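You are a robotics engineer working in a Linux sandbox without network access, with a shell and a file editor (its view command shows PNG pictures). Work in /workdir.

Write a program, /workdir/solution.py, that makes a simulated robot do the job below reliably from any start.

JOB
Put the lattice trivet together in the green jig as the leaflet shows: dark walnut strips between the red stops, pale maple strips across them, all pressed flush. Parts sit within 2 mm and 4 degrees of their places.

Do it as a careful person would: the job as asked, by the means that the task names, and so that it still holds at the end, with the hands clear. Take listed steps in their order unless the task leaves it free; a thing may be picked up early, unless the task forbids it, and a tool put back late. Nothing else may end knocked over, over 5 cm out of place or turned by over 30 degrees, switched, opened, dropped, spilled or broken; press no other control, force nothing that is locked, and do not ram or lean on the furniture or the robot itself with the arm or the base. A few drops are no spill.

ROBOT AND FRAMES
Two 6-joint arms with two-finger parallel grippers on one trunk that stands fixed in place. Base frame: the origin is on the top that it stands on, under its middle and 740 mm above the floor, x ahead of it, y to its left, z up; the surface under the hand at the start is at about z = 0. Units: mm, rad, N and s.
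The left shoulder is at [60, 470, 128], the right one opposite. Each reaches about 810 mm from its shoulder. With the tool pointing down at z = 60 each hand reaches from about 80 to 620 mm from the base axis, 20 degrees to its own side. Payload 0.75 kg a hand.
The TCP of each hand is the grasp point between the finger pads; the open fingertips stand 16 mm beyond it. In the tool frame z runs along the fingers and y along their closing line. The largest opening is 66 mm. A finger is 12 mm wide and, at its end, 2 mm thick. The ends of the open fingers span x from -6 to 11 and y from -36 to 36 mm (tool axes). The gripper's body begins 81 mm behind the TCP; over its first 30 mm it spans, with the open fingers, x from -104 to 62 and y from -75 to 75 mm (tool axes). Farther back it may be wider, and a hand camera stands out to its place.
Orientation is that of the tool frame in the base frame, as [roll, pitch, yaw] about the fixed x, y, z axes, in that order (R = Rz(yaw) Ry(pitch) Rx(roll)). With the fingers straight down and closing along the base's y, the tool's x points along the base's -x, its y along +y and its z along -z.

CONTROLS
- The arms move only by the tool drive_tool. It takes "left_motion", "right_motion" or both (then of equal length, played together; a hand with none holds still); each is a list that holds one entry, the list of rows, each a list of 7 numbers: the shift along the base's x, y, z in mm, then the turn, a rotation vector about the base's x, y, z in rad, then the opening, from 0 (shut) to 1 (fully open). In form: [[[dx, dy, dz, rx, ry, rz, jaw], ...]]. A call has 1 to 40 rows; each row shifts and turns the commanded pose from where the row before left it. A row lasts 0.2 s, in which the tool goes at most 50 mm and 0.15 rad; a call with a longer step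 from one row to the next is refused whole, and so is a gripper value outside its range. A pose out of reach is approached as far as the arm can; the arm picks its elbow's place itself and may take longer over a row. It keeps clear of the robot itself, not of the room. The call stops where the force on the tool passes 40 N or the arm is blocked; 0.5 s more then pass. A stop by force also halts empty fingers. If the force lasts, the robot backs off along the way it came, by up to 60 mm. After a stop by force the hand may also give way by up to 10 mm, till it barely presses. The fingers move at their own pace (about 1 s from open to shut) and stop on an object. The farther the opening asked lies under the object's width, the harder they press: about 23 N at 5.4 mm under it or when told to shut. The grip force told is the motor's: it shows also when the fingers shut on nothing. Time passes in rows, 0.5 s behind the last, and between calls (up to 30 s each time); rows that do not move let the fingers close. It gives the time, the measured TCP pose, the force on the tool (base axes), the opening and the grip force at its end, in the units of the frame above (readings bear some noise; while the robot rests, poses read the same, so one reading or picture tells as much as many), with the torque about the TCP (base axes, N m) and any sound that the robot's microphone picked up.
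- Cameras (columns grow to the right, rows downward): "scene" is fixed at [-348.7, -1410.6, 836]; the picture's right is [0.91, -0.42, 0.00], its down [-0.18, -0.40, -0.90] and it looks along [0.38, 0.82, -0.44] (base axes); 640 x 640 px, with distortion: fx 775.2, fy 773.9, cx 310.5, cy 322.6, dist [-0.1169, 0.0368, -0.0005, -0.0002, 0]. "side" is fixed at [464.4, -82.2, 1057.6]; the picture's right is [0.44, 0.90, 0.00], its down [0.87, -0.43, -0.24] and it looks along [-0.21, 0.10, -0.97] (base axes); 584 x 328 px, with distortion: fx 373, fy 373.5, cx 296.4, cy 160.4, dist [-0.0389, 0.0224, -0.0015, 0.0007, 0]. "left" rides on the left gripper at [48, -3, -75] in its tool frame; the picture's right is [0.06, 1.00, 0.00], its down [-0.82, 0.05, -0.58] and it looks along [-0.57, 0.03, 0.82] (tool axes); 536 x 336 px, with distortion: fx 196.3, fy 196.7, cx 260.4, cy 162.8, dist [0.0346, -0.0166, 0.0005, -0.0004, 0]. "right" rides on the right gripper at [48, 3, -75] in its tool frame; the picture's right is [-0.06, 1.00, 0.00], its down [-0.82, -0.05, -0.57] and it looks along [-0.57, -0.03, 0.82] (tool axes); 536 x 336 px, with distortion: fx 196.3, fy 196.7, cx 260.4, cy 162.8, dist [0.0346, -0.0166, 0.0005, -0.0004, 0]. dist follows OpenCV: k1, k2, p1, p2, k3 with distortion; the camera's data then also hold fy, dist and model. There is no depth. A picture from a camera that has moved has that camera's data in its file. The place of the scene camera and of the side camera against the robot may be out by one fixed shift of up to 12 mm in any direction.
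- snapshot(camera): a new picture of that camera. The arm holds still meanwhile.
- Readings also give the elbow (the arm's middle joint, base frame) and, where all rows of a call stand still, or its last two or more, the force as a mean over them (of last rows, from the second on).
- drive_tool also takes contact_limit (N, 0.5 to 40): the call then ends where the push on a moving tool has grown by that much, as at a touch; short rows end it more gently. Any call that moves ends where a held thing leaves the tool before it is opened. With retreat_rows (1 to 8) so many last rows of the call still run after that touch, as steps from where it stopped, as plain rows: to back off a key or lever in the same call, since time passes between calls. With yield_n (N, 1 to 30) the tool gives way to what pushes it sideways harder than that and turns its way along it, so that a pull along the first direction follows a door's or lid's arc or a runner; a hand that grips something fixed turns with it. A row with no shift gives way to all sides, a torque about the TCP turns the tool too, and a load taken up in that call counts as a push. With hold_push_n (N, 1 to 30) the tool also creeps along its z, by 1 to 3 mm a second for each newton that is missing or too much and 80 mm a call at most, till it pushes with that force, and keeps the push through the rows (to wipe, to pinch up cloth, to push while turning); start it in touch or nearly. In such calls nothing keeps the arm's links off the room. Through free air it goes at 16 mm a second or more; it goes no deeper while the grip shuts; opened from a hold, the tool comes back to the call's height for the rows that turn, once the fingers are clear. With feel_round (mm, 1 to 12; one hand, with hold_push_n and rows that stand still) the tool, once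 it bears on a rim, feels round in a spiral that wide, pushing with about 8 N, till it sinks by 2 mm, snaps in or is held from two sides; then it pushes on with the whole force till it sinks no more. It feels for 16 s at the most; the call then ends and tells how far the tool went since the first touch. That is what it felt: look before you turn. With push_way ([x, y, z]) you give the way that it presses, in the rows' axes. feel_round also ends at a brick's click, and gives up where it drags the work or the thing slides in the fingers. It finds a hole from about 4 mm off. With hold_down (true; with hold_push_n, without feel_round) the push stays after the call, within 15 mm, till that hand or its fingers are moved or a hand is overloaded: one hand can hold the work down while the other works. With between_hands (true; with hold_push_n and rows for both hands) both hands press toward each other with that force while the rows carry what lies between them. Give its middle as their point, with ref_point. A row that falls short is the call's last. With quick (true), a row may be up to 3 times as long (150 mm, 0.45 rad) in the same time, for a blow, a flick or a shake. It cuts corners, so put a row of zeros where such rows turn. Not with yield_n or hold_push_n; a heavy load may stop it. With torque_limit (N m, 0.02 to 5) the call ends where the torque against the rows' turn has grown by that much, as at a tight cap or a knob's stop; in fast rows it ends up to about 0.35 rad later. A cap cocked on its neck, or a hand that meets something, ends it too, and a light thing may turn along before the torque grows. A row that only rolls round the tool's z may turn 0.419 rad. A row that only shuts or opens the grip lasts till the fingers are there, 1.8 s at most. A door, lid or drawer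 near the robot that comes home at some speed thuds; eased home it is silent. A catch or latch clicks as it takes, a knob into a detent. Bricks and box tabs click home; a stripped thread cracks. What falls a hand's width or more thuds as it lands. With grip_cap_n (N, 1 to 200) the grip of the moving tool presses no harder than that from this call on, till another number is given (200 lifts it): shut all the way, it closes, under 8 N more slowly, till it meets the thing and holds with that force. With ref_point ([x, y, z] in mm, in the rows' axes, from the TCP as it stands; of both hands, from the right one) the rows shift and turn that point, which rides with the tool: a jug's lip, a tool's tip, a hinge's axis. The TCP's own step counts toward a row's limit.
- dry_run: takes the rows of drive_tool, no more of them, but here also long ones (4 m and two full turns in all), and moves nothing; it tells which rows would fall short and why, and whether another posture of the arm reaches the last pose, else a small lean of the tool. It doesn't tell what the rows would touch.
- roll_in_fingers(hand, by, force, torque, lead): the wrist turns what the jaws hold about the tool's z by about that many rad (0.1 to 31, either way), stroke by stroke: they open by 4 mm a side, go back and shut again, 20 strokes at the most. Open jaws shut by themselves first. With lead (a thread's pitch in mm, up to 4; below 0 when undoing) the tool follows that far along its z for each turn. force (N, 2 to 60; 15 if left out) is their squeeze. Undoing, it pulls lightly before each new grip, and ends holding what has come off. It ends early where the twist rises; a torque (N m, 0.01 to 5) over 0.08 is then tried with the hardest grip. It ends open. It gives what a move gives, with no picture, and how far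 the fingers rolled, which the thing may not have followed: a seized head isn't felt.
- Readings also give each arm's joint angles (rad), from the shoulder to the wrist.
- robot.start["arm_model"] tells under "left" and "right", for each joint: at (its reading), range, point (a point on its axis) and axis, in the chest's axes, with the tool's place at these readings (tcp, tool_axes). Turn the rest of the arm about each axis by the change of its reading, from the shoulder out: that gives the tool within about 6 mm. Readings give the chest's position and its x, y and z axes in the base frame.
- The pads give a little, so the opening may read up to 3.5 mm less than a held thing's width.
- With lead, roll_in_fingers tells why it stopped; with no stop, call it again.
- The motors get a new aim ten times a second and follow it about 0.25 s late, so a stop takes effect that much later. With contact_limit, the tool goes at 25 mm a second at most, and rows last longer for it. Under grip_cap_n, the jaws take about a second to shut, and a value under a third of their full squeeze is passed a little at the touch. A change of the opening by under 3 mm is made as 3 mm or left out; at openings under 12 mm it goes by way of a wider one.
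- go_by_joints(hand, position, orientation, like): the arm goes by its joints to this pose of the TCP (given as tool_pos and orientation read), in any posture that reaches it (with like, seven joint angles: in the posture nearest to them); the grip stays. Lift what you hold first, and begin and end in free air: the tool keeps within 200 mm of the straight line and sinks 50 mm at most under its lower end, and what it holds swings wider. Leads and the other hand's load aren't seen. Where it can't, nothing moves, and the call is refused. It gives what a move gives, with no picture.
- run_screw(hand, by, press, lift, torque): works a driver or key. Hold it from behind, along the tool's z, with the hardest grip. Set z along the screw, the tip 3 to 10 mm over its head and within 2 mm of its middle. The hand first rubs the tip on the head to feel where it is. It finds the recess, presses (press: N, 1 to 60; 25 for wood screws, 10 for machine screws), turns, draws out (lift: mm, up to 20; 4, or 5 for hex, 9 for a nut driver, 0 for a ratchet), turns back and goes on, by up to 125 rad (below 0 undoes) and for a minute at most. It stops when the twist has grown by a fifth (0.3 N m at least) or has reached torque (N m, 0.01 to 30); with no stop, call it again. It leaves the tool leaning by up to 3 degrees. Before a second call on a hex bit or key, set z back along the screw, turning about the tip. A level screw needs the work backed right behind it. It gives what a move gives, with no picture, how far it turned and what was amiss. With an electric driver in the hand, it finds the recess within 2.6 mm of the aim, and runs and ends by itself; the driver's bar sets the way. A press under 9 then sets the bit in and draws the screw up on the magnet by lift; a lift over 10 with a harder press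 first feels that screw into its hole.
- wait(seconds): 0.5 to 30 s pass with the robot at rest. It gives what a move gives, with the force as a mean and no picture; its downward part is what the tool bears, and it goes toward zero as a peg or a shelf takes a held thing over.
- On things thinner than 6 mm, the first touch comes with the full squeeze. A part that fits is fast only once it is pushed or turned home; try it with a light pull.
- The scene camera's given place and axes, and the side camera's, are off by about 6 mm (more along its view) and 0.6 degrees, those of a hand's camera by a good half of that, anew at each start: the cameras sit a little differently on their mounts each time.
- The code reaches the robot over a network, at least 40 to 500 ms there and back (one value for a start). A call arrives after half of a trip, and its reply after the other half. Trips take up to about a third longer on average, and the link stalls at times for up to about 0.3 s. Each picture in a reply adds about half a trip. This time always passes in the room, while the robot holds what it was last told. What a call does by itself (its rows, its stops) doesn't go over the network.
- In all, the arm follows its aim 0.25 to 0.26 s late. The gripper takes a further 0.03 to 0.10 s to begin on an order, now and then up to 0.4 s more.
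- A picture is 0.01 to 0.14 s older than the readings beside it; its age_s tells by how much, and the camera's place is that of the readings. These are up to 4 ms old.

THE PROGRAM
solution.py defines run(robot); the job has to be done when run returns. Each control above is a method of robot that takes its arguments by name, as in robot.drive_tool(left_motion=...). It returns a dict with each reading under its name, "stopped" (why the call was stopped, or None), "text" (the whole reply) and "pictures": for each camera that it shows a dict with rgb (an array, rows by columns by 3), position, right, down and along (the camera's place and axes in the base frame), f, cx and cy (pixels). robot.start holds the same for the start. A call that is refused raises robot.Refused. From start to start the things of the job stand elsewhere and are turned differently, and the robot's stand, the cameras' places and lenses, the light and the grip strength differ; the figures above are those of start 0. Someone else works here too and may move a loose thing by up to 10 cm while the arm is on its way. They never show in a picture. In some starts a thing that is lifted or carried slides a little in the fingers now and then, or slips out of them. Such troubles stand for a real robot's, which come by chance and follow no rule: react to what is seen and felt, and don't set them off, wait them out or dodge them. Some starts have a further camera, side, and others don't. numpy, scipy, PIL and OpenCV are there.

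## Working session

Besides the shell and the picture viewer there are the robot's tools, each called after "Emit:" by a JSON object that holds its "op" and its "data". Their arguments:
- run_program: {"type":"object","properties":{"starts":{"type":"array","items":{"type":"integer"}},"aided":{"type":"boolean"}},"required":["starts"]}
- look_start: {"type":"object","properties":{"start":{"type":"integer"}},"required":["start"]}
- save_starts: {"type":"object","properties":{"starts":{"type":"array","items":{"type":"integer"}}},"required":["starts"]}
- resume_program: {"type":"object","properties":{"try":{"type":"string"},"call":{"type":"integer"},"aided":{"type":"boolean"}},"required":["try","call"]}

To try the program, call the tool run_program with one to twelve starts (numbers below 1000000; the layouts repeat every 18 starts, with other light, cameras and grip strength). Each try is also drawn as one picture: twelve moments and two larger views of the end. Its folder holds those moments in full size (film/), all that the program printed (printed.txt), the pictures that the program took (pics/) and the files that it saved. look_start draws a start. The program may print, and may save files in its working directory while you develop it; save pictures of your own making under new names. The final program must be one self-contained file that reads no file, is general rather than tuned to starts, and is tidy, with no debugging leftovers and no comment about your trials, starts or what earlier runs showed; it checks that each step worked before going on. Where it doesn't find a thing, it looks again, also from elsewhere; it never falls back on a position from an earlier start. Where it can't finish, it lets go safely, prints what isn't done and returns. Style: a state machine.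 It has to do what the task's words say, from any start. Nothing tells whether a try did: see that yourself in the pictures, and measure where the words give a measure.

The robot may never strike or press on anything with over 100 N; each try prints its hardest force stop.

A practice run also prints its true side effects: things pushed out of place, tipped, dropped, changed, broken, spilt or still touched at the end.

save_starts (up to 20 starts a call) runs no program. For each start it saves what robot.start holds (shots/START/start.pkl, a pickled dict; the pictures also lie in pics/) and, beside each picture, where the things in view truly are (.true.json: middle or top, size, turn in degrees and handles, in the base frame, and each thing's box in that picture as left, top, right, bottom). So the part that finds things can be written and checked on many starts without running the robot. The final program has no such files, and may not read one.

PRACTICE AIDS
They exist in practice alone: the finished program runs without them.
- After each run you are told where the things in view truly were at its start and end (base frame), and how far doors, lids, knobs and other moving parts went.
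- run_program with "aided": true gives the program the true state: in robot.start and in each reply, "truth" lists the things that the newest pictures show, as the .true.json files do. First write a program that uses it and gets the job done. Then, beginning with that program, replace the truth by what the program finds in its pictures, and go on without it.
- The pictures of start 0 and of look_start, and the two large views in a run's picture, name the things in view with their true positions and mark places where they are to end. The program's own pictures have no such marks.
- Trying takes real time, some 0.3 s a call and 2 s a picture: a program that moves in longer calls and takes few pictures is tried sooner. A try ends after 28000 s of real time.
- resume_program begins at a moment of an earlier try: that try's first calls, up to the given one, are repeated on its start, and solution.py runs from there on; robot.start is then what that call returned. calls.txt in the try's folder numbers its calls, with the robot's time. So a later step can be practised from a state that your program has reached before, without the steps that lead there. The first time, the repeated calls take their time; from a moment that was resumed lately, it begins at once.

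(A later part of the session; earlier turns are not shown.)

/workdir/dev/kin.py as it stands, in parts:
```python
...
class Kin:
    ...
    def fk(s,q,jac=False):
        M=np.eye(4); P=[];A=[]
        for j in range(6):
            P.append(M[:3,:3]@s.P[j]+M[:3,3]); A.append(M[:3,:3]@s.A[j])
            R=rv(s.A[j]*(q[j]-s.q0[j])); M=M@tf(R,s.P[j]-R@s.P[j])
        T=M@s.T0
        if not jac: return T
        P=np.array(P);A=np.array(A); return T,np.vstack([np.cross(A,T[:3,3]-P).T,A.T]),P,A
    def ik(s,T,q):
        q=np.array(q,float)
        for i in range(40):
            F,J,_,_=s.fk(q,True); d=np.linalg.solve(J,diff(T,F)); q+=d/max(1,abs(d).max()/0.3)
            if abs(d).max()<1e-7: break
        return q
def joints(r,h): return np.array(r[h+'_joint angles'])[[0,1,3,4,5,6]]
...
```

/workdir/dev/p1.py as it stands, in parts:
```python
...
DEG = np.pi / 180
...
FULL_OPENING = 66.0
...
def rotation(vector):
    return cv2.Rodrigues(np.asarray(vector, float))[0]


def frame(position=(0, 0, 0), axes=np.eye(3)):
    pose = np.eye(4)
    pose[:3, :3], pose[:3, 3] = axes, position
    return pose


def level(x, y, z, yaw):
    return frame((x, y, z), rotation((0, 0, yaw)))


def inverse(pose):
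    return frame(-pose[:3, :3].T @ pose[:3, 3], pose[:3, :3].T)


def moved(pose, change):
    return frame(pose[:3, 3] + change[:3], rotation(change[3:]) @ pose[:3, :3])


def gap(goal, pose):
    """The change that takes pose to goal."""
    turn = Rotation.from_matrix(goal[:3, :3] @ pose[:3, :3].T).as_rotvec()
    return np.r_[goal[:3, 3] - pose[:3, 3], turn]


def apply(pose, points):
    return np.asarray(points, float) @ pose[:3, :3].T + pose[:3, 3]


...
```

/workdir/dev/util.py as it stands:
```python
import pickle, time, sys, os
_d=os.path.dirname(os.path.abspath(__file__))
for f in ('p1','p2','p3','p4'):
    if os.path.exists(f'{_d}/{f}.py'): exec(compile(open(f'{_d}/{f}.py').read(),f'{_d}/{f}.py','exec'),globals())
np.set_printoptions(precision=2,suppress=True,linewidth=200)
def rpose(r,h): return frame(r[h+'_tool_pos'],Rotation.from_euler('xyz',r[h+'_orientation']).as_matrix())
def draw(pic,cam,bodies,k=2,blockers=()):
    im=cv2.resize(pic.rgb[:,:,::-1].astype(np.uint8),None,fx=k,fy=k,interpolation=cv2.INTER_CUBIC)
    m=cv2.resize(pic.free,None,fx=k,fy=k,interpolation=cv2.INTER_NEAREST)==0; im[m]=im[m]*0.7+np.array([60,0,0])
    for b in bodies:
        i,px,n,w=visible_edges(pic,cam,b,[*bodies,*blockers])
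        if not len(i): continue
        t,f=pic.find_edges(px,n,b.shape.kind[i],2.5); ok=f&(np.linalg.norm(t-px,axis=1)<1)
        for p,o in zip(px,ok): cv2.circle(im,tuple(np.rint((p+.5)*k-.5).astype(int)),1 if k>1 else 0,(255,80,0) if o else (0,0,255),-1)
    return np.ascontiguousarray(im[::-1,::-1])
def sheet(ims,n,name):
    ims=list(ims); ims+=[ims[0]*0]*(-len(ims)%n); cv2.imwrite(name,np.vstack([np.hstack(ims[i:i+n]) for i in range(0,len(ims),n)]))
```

```bash
cd /workdir/dev; cat > t5.py <<'E'
from util import *
import kin
from scipy.optimize import least_squares
D=pickle.load(open('jigobs.pkl','rb'))
def moments(K,q):
    T,J,P,A=K.fk(q,True)
    # point masses at elbow, wrist, tcp
    g=np.array([0,0,-1.]); pts=[(2,P[2],1.0),(4,P[4],0.7),(6,(P[4]+T[:3,3])/2,0.9)]
    return np.array([sum(m*A[j]@np.cross(p-P[j],g) for k,p,m in pts if k>j) for j in range(6)])/1000
for s,d in D.items():
  for h in('right','left'):
    K=kin.Kin(d['start'],h); O=[o for o in d['obs'][h] if o['i'] not in(2,3,22,23)]; M=d['mount'][h]
    fkerr=np.array([gap(K.fk(o['q']),o['T']) for o in O])
    for name,sg in (('off',0.0001),('sag',0.02)):
        sig=np.r_[[0.03]*6,[sg]*6,[0.3]*3,[0.005]*3]
        def res(x,raw=False):
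            jig=level(x[18],x[19],12,x[20]); out=[]
            for o in O:
                q=o['q']; T=K.fk(q+x[:6]+x[6:12]*moments(K,q))@inverse(K.fk(q))@o['T']
                e=gap(jig@o['cam'],T@moved(M,x[12:18]))
                if raw: out.append(gap(jig@o['cam']@inverse(M),T@moved(M,x[12:18])@inverse(M))*[1,1,1,57.3,57.3,57.3]); continue
                C=o['cov']+np.diag(np.r_[[0.5]*3,[0.003]*3]**2); out.append(np.linalg.solve(np.linalg.cholesky(C),e))
            return np.array(out) if raw else np.r_[np.ravel(out),x[:18]/sig]
        x0=np.r_[np.zeros(18),O[-1]['J'][:2,3],0]
        r=least_squares(res,x0,x_scale=np.r_[sig,10,10,0.05]); x=r.x
        print(s,h,name,'cost',round(r.cost),'off',x[:6]*57.3,'sag',x[6:12]*57.3,'m',x[12:15],x[15:18]*57.3,'jig',x[18:20],round(x[20]*57.3,1),'rms',np.sqrt((res(x,True)**2).mean(0)))
    print('   fk',fkerr.mean(0)*[1,1,1,57,57,57],fkerr.std(0)*[1,1,1,57,57,57])
print(moments(K,O[0]['q']))
E
python t5.py
```

```text
20 right off cost 83 off [ 0.04 -0.31 -0.89 -3.76  1.29  1.34] sag [ 0.  0. -0. -0.  0.  0.] m [ 0.26  0.4  -0.45] [ 0.02 -0.36 -0.26] jig [280.55 -28.86] -1.2 rms [0.58 0.99 1.26 0.23 0.2  0.12]
20 right sag cost 66 off [ 0.04 -1.39  0.4  -3.78  1.16  1.4 ] sag [ 0.    0.87 -1.58 -0.48  0.14  0.  ] m [ 0.36  0.32 -0.36] [ 0.03 -0.33 -0.19] jig [279.97 -31.48] -1.3 rms [0.56 0.88 1.1  0.17 0.18 0.12]
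   fk [-0.06  0.02  0.1  -0.01  0.01  0.02] [0.31 0.29 0.23 0.04 0.03 0.05]
20 left off cost 90 off [-0.05 -0.79 -0.58 -0.67  1.98  1.39] sag [ 0.  0.  0. -0.  0.  0.] m [ 0.56 -0.5  -0.81] [ 0.03 -0.08  0.31] jig [270.32 -16.68] 0.4 rms [0.77 1.03 1.26 0.12 0.19 0.23]
20 left sag cost 78 off [-0.05 -1.8   0.03 -0.69  1.82  1.54] sag [ 0.    0.72 -0.08 -0.54  0.61  0.  ] m [ 0.72 -0.43 -0.72] [ 0.01 -0.05  0.25] jig [269.82 -14.34] 0.6 rms [0.83 1.   1.08 0.11 0.17 0.21]
   fk [-0.08 -0.11  0.16 -0.05 -0.01 -0.04] [0.34 0.27 0.33 0.06 0.05 0.06]
22 right off cost 63 off [ 0.17 -0.98 -1.    2.37  2.44 -0.1 ] sag [-0.  0. -0. -0.  0.  0.] m [ 0.1   0.22 -0.8 ] [-0.19  0.03 -0.16] jig [ 362.91 -163.13] 0.7 rms [1.19 0.45 0.54 0.16 0.18 0.2 ]
22 right sag cost 60 off [ 0.25 -1.32 -0.49  2.36  2.43 -0.07] sag [ 0.    0.44 -0.94 -0.42  0.46  0.  ] m [ 0.17  0.23 -0.75] [-0.19  0.06 -0.17] jig [ 362.07 -163.02] 0.8 rms [1.19 0.44 0.52 0.15 0.19 0.2 ]
   fk [ 0.    0.04  0.1   0.02 -0.02 -0.02] [0.33 0.19 0.31 0.05 0.06 0.05]
22 left off cost 62 off [ 0.08 -1.18 -0.3   1.22  0.3   0.81] sag [ 0.  0.  0. -0.  0.  0.] m [ 0.06 -0.07 -0.27] [-0.01  0.21  0.03] jig [ 368.34 -170.61] 0.1 rms [0.61 0.6  1.39 0.17 0.2  0.25]
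22 left sag cost 53 off [ 0.14 -2.61  0.11  1.25  0.14  0.97] sag [-0.    1.03  0.2  -0.21  0.11  0.  ] m [ 0.15 -0.21 -0.22] [-0.08  0.18  0.13] jig [ 367.13 -169.83] 0.1 rms [0.57 0.61 1.12 0.16 0.2  0.24]
   fk [-0.05  0.1  -0.15 -0.01  0.01  0.01] [0.32 0.31 0.44 0.06 0.05 0.07]
26 right off cost 32 off [-0.12 -1.11 -0.37 -1.11  2.6  -2.55] sag [-0.  0. -0.  0. -0. -0.] m [ 0.05  0.1  -0.25] [-0.28  0.19 -0.15] jig [369.71  24.03] -0.7 rms [0.69 0.39 0.84 0.15 0.17 0.12]
26 right sag cost 30 off [-0.13 -1.6   0.04 -1.11  2.54 -2.48] sag [ 0.    0.36 -0.44  0.22 -0.03 -0.  ] m [ 0.12  0.14 -0.19] [-0.27  0.2  -0.16] jig [369.5   23.29] -0.7 rms [0.66 0.39 0.83 0.14 0.16 0.12]
   fk [-0.01 -0.02  0.05 -0.01 -0.01 -0.01] [0.26 0.26 0.38 0.06 0.07 0.08]
26 left off cost 102 off [ 0.42 -0.75 -0.42 -4.55  1.33  4.08] sag [-0.  0. -0. -0.  0. -0.] m [-0.18 -0.24 -0.75] [-0.16  0.22  0.08] jig [376.95  41.3 ] 1.2 rms [0.87 0.87 1.43 0.25 0.22 0.17]
26 left sag cost 91 off [ 0.35 -1.91  0.76 -4.55  1.22  4.36] sag [ 0.    1.   -1.6  -0.11  0.73 -0.  ] m [ 0.08 -0.37 -0.63] [-0.23  0.23  0.18] jig [376.46  43.34] 1.5 rms [0.99 0.73 1.28 0.24 0.24 0.16]
   fk [ 0.16  0.04  0.04 -0.02 -0.02 -0.  ] [0.25 0.2  0.35 0.05 0.06 0.06]
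29 right off cost 60 off [-0.08 -0.44 -1.22 -3.45  2.61 -0.15] sag [ 0.  0. -0. -0.  0.  0.] m [ 0.42  0.16 -0.5 ] [ 0.01 -0.09 -0.13] jig [327.42 -79.31] -1.4 rms [0.56 0.83 1.03 0.22 0.17 0.14]
29 right sag cost 54 off [-0.1  -1.18 -0.27 -3.46  2.53  0.01] sag [-0.    0.63 -1.28 -0.32  0.27  0.  ] m [ 0.53  0.21 -0.47] [ 0.04 -0.07 -0.16] jig [326.74 -80.83] -1.6 rms [0.65 0.74 0.95 0.2  0.16 0.13]
   fk [-0.11  0.13  0.07  0.02 -0.01  0.03] [0.25 0.25 0.3  0.06 0.04 0.07]
29 left off cost 65 off [ 0.07 -1.2  -0.68 -0.33 -0.08  0.24] sag [ 0.  0. -0. -0.  0.  0.] m [-0.13 -0.19 -0.46] [ 0.34 -0.01  0.14] jig [324.96 -67.8 ] 0.7 rms [0.7  0.73 1.32 0.16 0.15 0.22]
29 left sag cost 60 off [-0.06 -1.85 -0.1  -0.34 -0.14  0.36] sag [-0.    0.47 -0.59  0.02  0.31  0.  ] m [-0.07 -0.22 -0.33] [ 0.33 -0.    0.16] jig [325.83 -66.06] 0.9 rms [0.72 0.72 1.13 0.17 0.16 0.22]
   fk [-0.04 -0.04  0.14 -0.02 -0.01 -0.02] [0.31 0.23 0.36 0.06 0.05 0.05]
[ 0.    0.6   0.47 -0.02 -0.01  0.  ]
```

```bash
cd /workdir/dev; cat > t6.py <<'E'
from util import *
import kin
for s in (20,22,26,29):
    log=pickle.load(open(f'../runs/005_start{s}/log.pkl','rb')); st=log[0][1]
    for h in('right','left'):
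        K=kin.Kin(st,h); rows=[]; qp=kin.joints(st,h)
        for e in log:
            if e[0]!='move' or e[1]!=h: continue
            _,_,cmd,r=e; q=K.ik(rpose(r,h),kin.joints(r,h)); c=K.ik(cmd,q); T,J,P,A=K.fk(q,True)
            J=J.copy(); J[:3]/=1000; tau=J.T@np.r_[r[h+'_ft_force'],r[h+'_ft_torque']]
            rows.append(np.r_[(c-q)*1000,tau,(q-qp)*1000,np.hypot(*(T[:2,3]-P[0][:2]))]); qp=q
        R=np.array(rows); print(s,h)
        for j in range(6):
            m=abs(R[:,12+j])>15; sg=np.sign(R[m,12+j]); X=np.c_[np.ones(m.sum()),sg,(R[m,18]-400)/100]
            a=np.linalg.lstsq(X,R[m,j],rcond=None)[0]; b=np.linalg.lstsq(X,R[m,6+j],rcond=None)[0]
            print('  j',j,m.sum(),'lag',a,'sd',round(np.std(R[m,j]-X@a),1),' tau',b,'sd',round(np.std(R[m,6+j]-X@b),2),' k',round(-b[1]/a[1]*1000))
        if s==20 and h=='left': print(R[:,:18])
E
python t6.py
```

```text
20 right
  j 0 14 lag [ 3.15 -1.96  1.28] sd 6.6  tau [-0.05  0.07 -0.05] sd 0.15  k 35
  j 1 22 lag [ 6.23 10.68 -6.03] sd 11.1  tau [ 0.33 -0.16  0.22] sd 0.58  k 15
  j 2 21 lag [-3.87  7.98 -6.2 ] sd 9.4  tau [ 0.4  -1.34 -0.02] sd 0.83  k 168
  j 3 15 lag [-12.68  -6.57  -3.71] sd 11.6  tau [-0.02  0.02 -0.05] sd 0.13  k 3
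  j 4 21 lag [-9.85  0.4  12.5 ] sd 13.5  tau [0.09 0.15 0.19] sd 0.87  k -390
  j 5 17 lag [ 9.62 -0.1   1.65] sd 11.3  tau [-0.   -0.05 -0.  ] sd 0.03  k -484
20 left
  j 0 17 lag [ 0.24  0.59 -1.94] sd 6.3  tau [-0.08 -0.02 -0.15] sd 0.35  k 26
  j 1 23 lag [ 4.24 11.62 -6.6 ] sd 6.5  tau [ 0.25 -0.21  0.14] sd 0.67  k 18
  j 2 21 lag [-13.86  11.53  -5.64] sd 8.9  tau [ 0.35 -1.91 -0.04] sd 0.91  k 166
  j 3 14 lag [ 0.81 -0.39  4.68] sd 12.3  tau [-0.01 -0.04  0.03] sd 0.21  k -96
  j 4 22 lag [1.68 4.45 7.1 ] sd 6.9  tau [0.44 0.62 0.42] sd 1.02  k -140
  j 5 17 lag [ 2.03  2.44 -1.54] sd 7.9  tau [-0.   -0.08  0.  ] sd 0.02  k 32
[[   10.58    -2.68    25.16   -10.52   -21.34     8.96     0.27    -0.36    -1.57     0.35    -0.52     0.06  -760.58  -713.06   887.55    10.63  -196.25  -754.68]
 [   -5.71    20.45   -16.31     7.89     0.1     -6.86     0.18     0.34     2.14    -0.33     0.93    -0.09   779.48   374.15  -339.14   184.75   127.91   788.73]
 [   -6.09    17.14   -11.37     1.21    -1.27    -8.41     0.09     0.23     1.89    -0.3      0.79    -0.04     0.38     3.31    -4.95     6.68     1.38     1.55]
 [   -7.3     16.83   -10.06     0.36    -1.21    -9.9      0.05     0.09     1.46    -0.25     0.8      0.06     1.22     0.32    -1.3      0.85    -0.07     1.48]
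 [    4.3     14.86   -11.02    -5.21    -8.82     4.26    -0.17     0.54     2.16    -0.08     1.12    -0.08   142.21   100.59   -21.54  -196.99  -234.98   129.87]
 [   -0.03    18.57     4.35    12.59   -14.12    -0.29     0.39    -0.71    -0.92     0.21    -0.18    -0.06   350.7    160.73    70.45   -17.65  -245.38   525.24]
 [   -1.81    16.93     2.3     13.93   -11.43    -2.11    -0.31    -1.02    -1.22    -0.17    -0.29    -0.05     1.78    94.06   112.72    -1.25  -205.78     1.63]
 [   -0.94    -4.09   -13.58    13.46    -6.73    -2.4     -0.09     1.32     1.32    -0.04     0.13     0.02    -0.87   -59.18   -74.22     0.39   165.6      0.45]
 [   -6.49     7.43     8.18     2.76    -7.63    -8.17     0.03    -0.15    -1.81     0.02    -1.16     0.02  -403.4   -268.31   230.05    10.52     6.42  -664.9 ]
 [   -6.25    21.53     5.51     0.03   -15.95    -4.92     0.39    -0.68    -1.16     0.4     -0.35     0.09    -0.25    96.16   124.5      2.81  -223.78    -3.44]
 [   -0.83     9.74   -15.93     0.06    -4.9      1.5      0.22     0.98     1.1      0.23     0.02     0.1     -5.42   -84.26   -78.12    -0.1    184.54    -6.26]
 [   -1.04    15.27   -15.42    -2.58    -4.52     1.33    -0.12     0.83     1.83    -0.07     0.58     0.07  -380.29   -28.75   -14.01     2.57    36.41  -101.03]
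 [   -1.76    29.11    -4.86     0.24    -7.57     3.56    -0.15    -0.69    -1.27     0.07    -0.38     0.08     0.73    97.01   111.84    -2.74  -230.2     -2.39]
 [    0.14     9.69   -22.38    -0.23     3.08     5.65     0.24     1.14     1.52     0.21     0.18     0.02    -1.9    -77.15   -82.51     0.39   185.96    -1.95]
 [    3.78    18.2    -39.59   -11.89    14.88    -2.5      0.27     0.66     2.62     0.42     1.64     0.11   654.05   691.98  -810.05  -162.64   -46.7   -178.04]
 [   12.25   -13.33     5.1     -9.84     2.33    19.54    -0.13    -0.16    -2.23    -0.32    -1.32    -0.09    19.06  -406.95   433.06    35.52  -155.92    58.63]
 [   -0.24    11.9    -34.44     8.74    12.8      5.64    -1.16     0.65     2.72    -0.04     1.98    -0.05   236.45   455.29  -614.22  -173.5    399.03   830.67]
 [   -1.82     8.28   -23.98    16.52     9.68    -3.29    -0.33     0.96     3.12    -0.08     2.54     0.1   -253.2    107.62  -305.34   239.23   250.62  -136.72]
 [    4.69   -23.67     9.12   -17.92   -19.18     9.25    -0.16    -0.25    -2.75     0.1     -1.85     0.08  -232.35  -310.09   639.71   188.37  -302.11 -2072.51]
 [   -0.42    13.05   -36.49    11.33    16.27     5.24    -0.43     1.       3.28    -0.04     2.19    -0.11   340.24   113.18  -310.94  -209.2    104.84  2186.75]
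 [   -9.06   -13.32   -12.87     7.2      8.65     1.72     0.12    -0.05    -2.69    -0.34    -2.      -0.08   221.16   -70.04   186.83  -236.08   -34.91   203.82]
 [   -4.94    13.08   -37.19    14.53    14.9    -14.82    -0.56     0.41     2.64     0.09     1.87     0.07  -240.39    54.25   -54.88    63.55   -75.34  -255.03]
 [  -11.59     6.22    -5.58    18.16     5.16    -2.29     0.4     -1.01    -0.29     0.06     0.24    -0.13   -17.79    21.4      0.7    236.1     86.7     37.48]
 [    6.29    -9.33    -5.41   -19.37    -4.22     8.46     0.37    -0.12    -2.48     0.23    -1.59     0.09  -303.21  -262.14   438.7     68.26  -244.8  -1913.01]
 [    6.05    -8.16    -7.06   -19.4     -3.82    10.26     0.26     0.19    -1.93     0.14    -1.31     0.05     0.24    -1.17     1.65     0.03    -0.4     -1.79]
 [    6.55    -7.95    -7.72   -19.42    -3.39    10.78    -0.05     0.13    -1.99     0.02    -1.34     0.05    -0.5     -0.21     0.66     0.02    -0.43    -0.53]
 [    6.6     -7.15    -8.48   -19.42    -3.44    10.83    -0.13     0.14    -1.7     -0.      -1.17     0.09    -0.05    -0.8      0.76    -0.       0.04    -0.05]
 [    9.29     4.72   -15.29   -13.57    -0.32    15.68     0.1      0.68     1.16     0.1      0.04    -0.05  -924.23  -701.64   333.75   -36.87   389.86   547.18]]
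22 right
  j 0 16 lag [ 1.23  0.82 -1.47] sd 3.5  tau [-0.03 -0.1   0.04] sd 0.18  k 119
  j 1 22 lag [-1.57  8.28 -8.31] sd 6.9  tau [ 0.31 -0.18  0.13] sd 0.45  k 21
  j 2 21 lag [-10.62   7.07  -4.77] sd 6.6  tau [ 0.76 -1.09  0.42] sd 1.05  k 154
  j 3 13 lag [-3.08 -2.75  6.09] sd 5.1  tau [-0.04  0.06 -0.08] sd 0.09  k 22
  j 4 22 lag [-4.96  3.73  2.5 ] sd 6.8  tau [0.47 0.43 0.5 ] sd 0.63  k -116
  j 5 16 lag [ 4.72  4.24 -1.62] sd 6.6  tau [-0.01 -0.07 -0.02] sd 0.02  k 17
22 left
  j 0 17 lag [ 7.97 -0.17 -1.48] sd 6.4  tau [-0.04 -0.13  0.01] sd 0.36  k -804
  j 1 22 lag [11.23 14.41 -7.56] sd 11.2  tau [0.18 0.01 0.19] sd 1.13  k -1
  j 2 22 lag [-0.05  7.09 -7.32] sd 17.9  tau [ 0.39 -2.16  0.09] sd 0.91  k 305
  j 3 12 lag [-15.8    4.33  -1.47] sd 10.7  tau [-0.05 -0.02 -0.03] sd 0.12  k 4
  j 4 23 lag [-13.44  -2.87   3.38] sd 17.2  tau [-0.03  0.79  0.46] sd 1.4  k 274
  j 5 16 lag [ 8.    6.12 -0.52] sd 10.5  tau [ 0.01 -0.05 -0.01] sd 0.04  k 8
26 right
  j 0 16 lag [ 4.64  1.05 -2.96] sd 7.5  tau [-0.09 -0.22  0.04] sd 0.2  k 210
  j 1 22 lag [13.3  13.61 -7.41] sd 7.3  tau [ 0.21 -0.35  0.5 ] sd 0.7  k 26
  j 2 21 lag [-13.56  10.37  -6.1 ] sd 11.8  tau [ 0.36 -1.46  0.48] sd 0.88  k 141
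  j 3 12 lag [-12.24  -1.05   2.84] sd 12.4  tau [ 0.04  0.04 -0.03] sd 0.09  k 34
  j 4 22 lag [-3.22  2.88  5.55] sd 10.1  tau [0.06 0.26 0.75] sd 0.99  k -89
  j 5 16 lag [ 8.23  5.66 -3.41] sd 11.0  tau [ 0.01 -0.08  0.01] sd 0.05  k 15
26 left
  j 0 17 lag [ 5.42  2.91 -2.77] sd 4.7  tau [-0.01 -0.11 -0.02] sd 0.14  k 38
  j 1 22 lag [ 4.76  9.88 -5.81] sd 5.8  tau [ 0.44 -0.42  0.38] sd 0.52  k 43
  j 2 23 lag [-13.57   8.49  -5.54] sd 7.5  tau [ 0.56 -1.08  0.33] sd 0.9  k 128
  j 3 12 lag [-9.82 -4.98 -3.33] sd 7.0  tau [-0.06 -0.03  0.01] sd 0.12  k -6
  j 4 22 lag [-2.56  4.51  2.33] sd 9.1  tau [0.35 0.43 0.39] sd 0.69  k -95
  j 5 17 lag [11.66  2.15 -1.15] sd 6.8  tau [-0.   -0.08  0.  ] sd 0.02  k 36
29 right
  j 0 16 lag [6.69 3.49 1.66] sd 3.5  tau [-0.01 -0.07  0.02] sd 0.21  k 21
  j 1 20 lag [ 3.97  9.59 -6.49] sd 9.1  tau [ 0.56 -0.35  0.45] sd 0.51  k 36
  j 2 20 lag [-4.09  6.73 -3.69] sd 9.3  tau [ 0.37 -1.37  0.02] sd 0.76  k 204
  j 3 13 lag [-15.36  -2.92  -4.98] sd 7.3  tau [-0.02  0.01 -0.01] sd 0.1  k 2
  j 4 19 lag [-11.03  -1.39  -1.  ] sd 10.0  tau [0.36 0.27 0.43] sd 0.78  k 194
  j 5 16 lag [12.21  2.25  5.15] sd 5.2  tau [ 0.   -0.06  0.  ] sd 0.04  k 25
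29 left
  j 0 16 lag [5.98 1.19 0.06] sd 5.6  tau [-0.09 -0.14 -0.06] sd 0.21  k 115
  j 1 22 lag [ 4.3  12.26 -5.05] sd 7.7  tau [ 0.43 -0.25  0.39] sd 0.77  k 20
  j 2 23 lag [-8.34  6.06 -7.57] sd 11.1  tau [ 0.43 -1.69 -0.02] sd 1.01  k 279
  j 3 12 lag [-7.73 -2.99 -3.8 ] sd 9.4  tau [-0.06 -0.03  0.05] sd 0.15  k -10
  j 4 23 lag [-1.31  2.23  5.25] sd 10.1  tau [0.24 0.39 0.35] sd 1.16  k -177
  j 5 17 lag [6.78 3.36 0.37] sd 7.0  tau [-0.01 -0.08 -0.  ] sd 0.02  k 24
```

```bash
cd /workdir/dev; python - <<'E'
import pickle
d=pickle.load(open('../shots/0/start.pkl','rb'))
print(d['arm_model']['left']); print(d['chest position'],d['chest axes']); print(d['text'][:1500])
E
cat > p3.py <<'E'


# ---------------------------------------------------------------- arms

JOINTS = [0, 1, 3, 4, 5, 6]
DOWN = frame(axes=np.diag([-1.0, 1.0, -1.0]))
ROW_SHIFT, ROW_TURN = 48.0, 0.14


class Stopped(Exception):
    """A move ended before its last row."""


def leaning(lean):
    """The tool pointing down, its camera looking along x, its wrist drawn back by an angle."""
    return frame(axes=rotation((0, -lean, 0))) @ DOWN


class Arm:
    """One arm: its kinematics, what its readings lack, and moves that allow for friction.

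    A joint comes to rest short of its command by a sag and by a dead band against the
    way it went.  Both are learnt from each move and added to the next.
    """

    def __init__(self, robot, hand):
        self.robot, self.hand = robot, hand
        model, chest = robot.start["arm_model"][hand], np.array(robot.start["chest position"])
        self.points = np.array(model["point"])[JOINTS] + chest
        self.axes = np.array(model["axis"])[JOINTS]
        self.axes /= np.linalg.norm(self.axes, axis=1)[:, None]
        self.limits = np.array(model["range"])[JOINTS]
        self.home = np.array(model["at"])[JOINTS]
        self.home_pose = frame(model["tcp"] + chest, Rotation.from_matrix(np.array(model["tool_axes"]).T).as_matrix())
        self.side = np.sign(self.points[0, 1])
        self.offsets = np.zeros(6)
        self.error = np.zeros(6)
        self.mount = None
        self.lag = np.array([[0, 4], [5, 11], [-10, 6], [0, 4], [0, 4], [0, 4]]) * 1e-3
        self.lag_cov = np.tile(np.diag([6e-3, 2e-3]) ** 2, (6, 1, 1))
        self.way = np.zeros(6)
        self.take(robot.start)
        self.opening = FULL_OPENING
        self.command = self.angles + self.lag[:, 0]

    def take(self, reply):
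        self.angles = np.array(reply[self.hand + "_joint angles"])[JOINTS]
        self.width = reply[self.hand + "_width"]
        self.force = np.array(reply[self.hand + "_ft_force"])
        self.read_pose = frame(reply[self.hand + "_tool_pos"],
                               Rotation.from_euler("xyz", reply[self.hand + "_orientation"]).as_matrix())

    def forward(self, angles):
        """The tool's pose at these joint angles, and how each joint changes it."""
        chain, points, axes = np.eye(4), [], []
        for point, axis, angle in zip(self.points, self.axes, angles - self.home):
            points.append(apply(chain, point))
            axes.append(chain[:3, :3] @ axis)
            turn = rotation(axis * angle)
            chain = chain @ frame(point - turn @ point, turn)
        pose = chain @ self.home_pose
        return pose, np.hstack([np.cross(axes, pose[:3, 3] - points), axes]).T

    def solve(self, pose, angles):
        """The joint readings, near the given ones, at which the tool truly has this pose."""
        goal, angles = moved(pose, -self.error), angles + self.offsets
        for _ in range(40):
            there, slopes = self.forward(angles)
            step = np.linalg.solve(slopes, gap(goal, there))
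            angles = angles + step / max(1, abs(step).max() / 0.3)
            if abs(step).max() < 1e-4:
                return angles - self.offsets
        raise Stopped("out of reach")

    @property
    def pose(self):
        return moved(self.forward(self.angles + self.offsets)[0], self.error)

    def stretch(self, pose):
        """How far the wrist lies from the shoulder at this pose of the tool."""
        return np.linalg.norm(pose[:3, 3] - 200 * pose[:3, 2] - self.points[1])

    def send(self, commands, **options):
        """Plays joint commands as rows of the tool."""
        rows, last = [], self.forward(self.command)[0]
        for command in commands:
            pose = self.forward(command)[0]
            step = gap(pose, last)
            parts = int(max(np.linalg.norm(step[:3]) / ROW_SHIFT, np.linalg.norm(step[3:]) / ROW_TURN)) + 1
            rows += [[*map(float, step / parts), self.opening / FULL_OPENING]] * parts
            last, self.command = pose, command
        for first in range(0, len(rows), 40):
            reply = self.robot.drive_tool(**{self.hand + "_motion": [rows[first:first + 40]]}, **options)
            self.take(reply)
            if reply["stopped"]:
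                self.command = self.angles + self.lag[:, 0]
                raise Stopped(reply["stopped"])

    def follow(self, poses, learn=True):
        """Takes the tool through poses, one a row."""
        start = angles = self.angles
        commands, driven = [], np.zeros(6, bool)
        for pose in poses:
            goal = self.solve(pose, angles)
            going = abs(goal - angles) > 0.8e-3
            self.way = np.where(going, np.sign(goal - angles), self.way)
            angles = np.where(going, goal, angles)
            driven |= going
            commands.append(np.where(driven, goal + self.lag[:, 0] + self.way * self.lag[:, 1], self.command))
        self.send(commands)
        self.lag_cov[:, 0, 0] += (0.7e-3 + 0.01 * np.linalg.norm(self.angles - start)) ** 2
        self.lag_cov[:, 1, 1] += 0.2e-3 ** 2
        if learn:
            for j in np.flatnonzero(driven):
                row = np.array([1, self.way[j]])
                gain = self.lag_cov[j] @ row / (row @ self.lag_cov[j] @ row + 1e-3 ** 2)
                self.lag[j] += gain * (self.command[j] - self.angles[j] - row @ self.lag[j])
                self.lag_cov[j] -= np.outer(gain, row @ self.lag_cov[j])

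    def line(self, start, goal, speed, about=np.eye(4)):
        """Poses from start to goal, easing in and out; about, in the tool frame, goes straight."""
        change = gap(goal @ about, start @ about)
        count = int(max(np.linalg.norm(change[:3]), 260 * np.linalg.norm(change[3:])) * 1.5 / speed) + 2
        shares = (1 - np.cos(np.linspace(0, np.pi, count + 1)[1:])) / 2
        return [moved(start @ about, change * share) @ inverse(about) for share in shares]

    def jump(self, pose):
        """Goes by the joints, which also makes the robot's commanded pose known."""
        self.command = self.solve(pose, self.angles) + self.lag[:, 0]
        goal = self.forward(self.command)[0]
        reply = self.robot.go_by_joints(hand=self.hand, position=goal[:3, 3].tolist(),
                                        orientation=Rotation.from_matrix(goal[:3, :3]).as_euler("xyz").tolist(),
                                        like=np.insert(self.command, 2, 0).tolist())
        self.take(reply)
        return reply
E
cat > probe1.py <<'E'


def run(robot):
    import pickle
    np.set_printoptions(precision=1,suppress=True,linewidth=200)
    rng=np.random.default_rng(1); log=[]
    for hand in ('right',):
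        a=Arm(robot,hand); s=a.side
        r=a.jump(level(200,s*150,150,0)@leaning(0)); print(r['text']); print('lag',(a.command-a.angles)*1e3)
        for x,y,yaw in ((200,150,0),(330,80,90),(150,200,45)):
            base=level(x,s*y,110,-s*yaw*DEG)@leaning(0)
            a.follow(a.line(a.pose,base,30)); print('big',gap(base,a.pose)*[1,1,1,1e3,1e3,1e3],(a.command-a.angles)*1e3)
            for k in range(7):
                goal=moved(base,rng.normal(size=6)*[2,2,2,.005,.005,.01]+[0,0,-12*(k%2),0,0,0])
                for i in range(3):
                    q0=a.angles; want=a.solve(goal,q0)
                    a.follow(a.line(a.pose,goal,5)); print(k,i,gap(goal,a.pose)*[1,1,1,1e3,1e3,1e3],'want',(want-q0)*1e3,'got',(a.angles-q0)*1e3,'lag',(a.command-a.angles)*1e3)
                    log.append((goal,want,q0,a.angles,a.command,a.lag.copy()))
            print(a.lag.T*1e3)
        # press on the bench in front of the jig
        a.opening=0
        top=level(75,s*40,70,-s*60*DEG)@leaning(0)
        a.follow(a.line(a.pose,top,30))
        try:
            for z in (45,35,28,22,16,10,4,-2,-8,-14,-20,-26,-14,-2,10,22,35,60):
                goal=top.copy(); goal[2,3]=z; want=a.solve(goal,a.angles)
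                c=want+a.lag[:,0]; a.send([(a.command+c)/2,c,c,c])
                print('z',z,a.pose[:3,3],'lag',(a.command-a.angles)*1e3,'F',a.force,'JtF',a.forward(a.angles)[1][:3].T@a.force/1000)
        except Stopped as e: print('stopped',e)
        a.follow(a.line(a.pose,top,30))
    pickle.dump(log,open('log.pkl','wb'))
E
cat p1.py p2.py p3.py probe1.py > ../solution.py
```

```text
{'at': [0.67387, -0.00489, 0.0, 1.46206, -0.00087, 1.70292, 0.67003], 'range': [[-3.05433, 3.05433], [-1.81514, 1.22173], [0.0, 0.0], [0.03491, 3.10669], [-3.05433, 3.05433], [-1.8326, 2.19911], [-3.05433, 3.05433]], 'point': [[60.0, 470.0, -48.0], [60.0, 470.0, 0.0], [60.0, 470.0, 0.0], [105.4, 433.8, 300.3], [260.7, 309.8, 323.0], [338.3, 247.8, 334.3], [336.8, 249.0, 229.6]], 'axis': [[0.0, 0.0, -1.0], [0.624, 0.7814, 0.0], [0.0, 0.0, 0.0], [0.624, 0.7814, 0.0], [-0.7764, 0.62, -0.1134], [0.6239, 0.7815, 0.0009], [0.0139, -0.0122, 0.9998]], 'slides': [False, False, False, False, False, False, False], 'tcp': [335.6, 250.2, 134.6], 'tool_axes': [[-0.9999, 0.0028, 0.0131], [0.003, 0.9999, 0.0122], [-0.0131, 0.0122, -0.9998]]}
[-0.1, 0.1, 128.0] [[1.0, 0.0004, 0.0], [-0.0004, 1.0, 0.0], [0.0, 0.0, 1.0]]
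time: 0.0
left_tool_pos: [335.6, 250.2, 262.5]
left_orientation: [3.129, -0.014, 3.14]
left_ft_force: [1.3, -0.1, 0.4]
left_ft_torque: [0.0, 0.03, -0.01]
left_width: 66.1
left_finger_force: 0.1
left_joint angles: [0.674, -0.005, 0.0, 1.463, -0.002, 1.703, 0.67]
left_elbow: [105.0, 434.0, 428.0]
right_tool_pos: [338.8, -92.1, 210.1]
right_orientation: [-3.126, -0.01, -3.133]
right_ft_force: [-0.3, 0.6, -0.2]
right_ft_torque: [0.02, 0.01, 0.04]
right_width: 66.1
right_finger_force: 0.1
right_joint angles: [0.935, 0.412, 0.0, 1.056, 0.0, 1.693, 0.925]
right_elbow: [163.9, -329.0, 379.0]
chest position: [-0.1, 0.1, 128.0]
chest axes: [[1.0, 0.0004, 0.0], [-0.0004, 1.0, 0.0], [0.0, 0.0, 1.0]]
```

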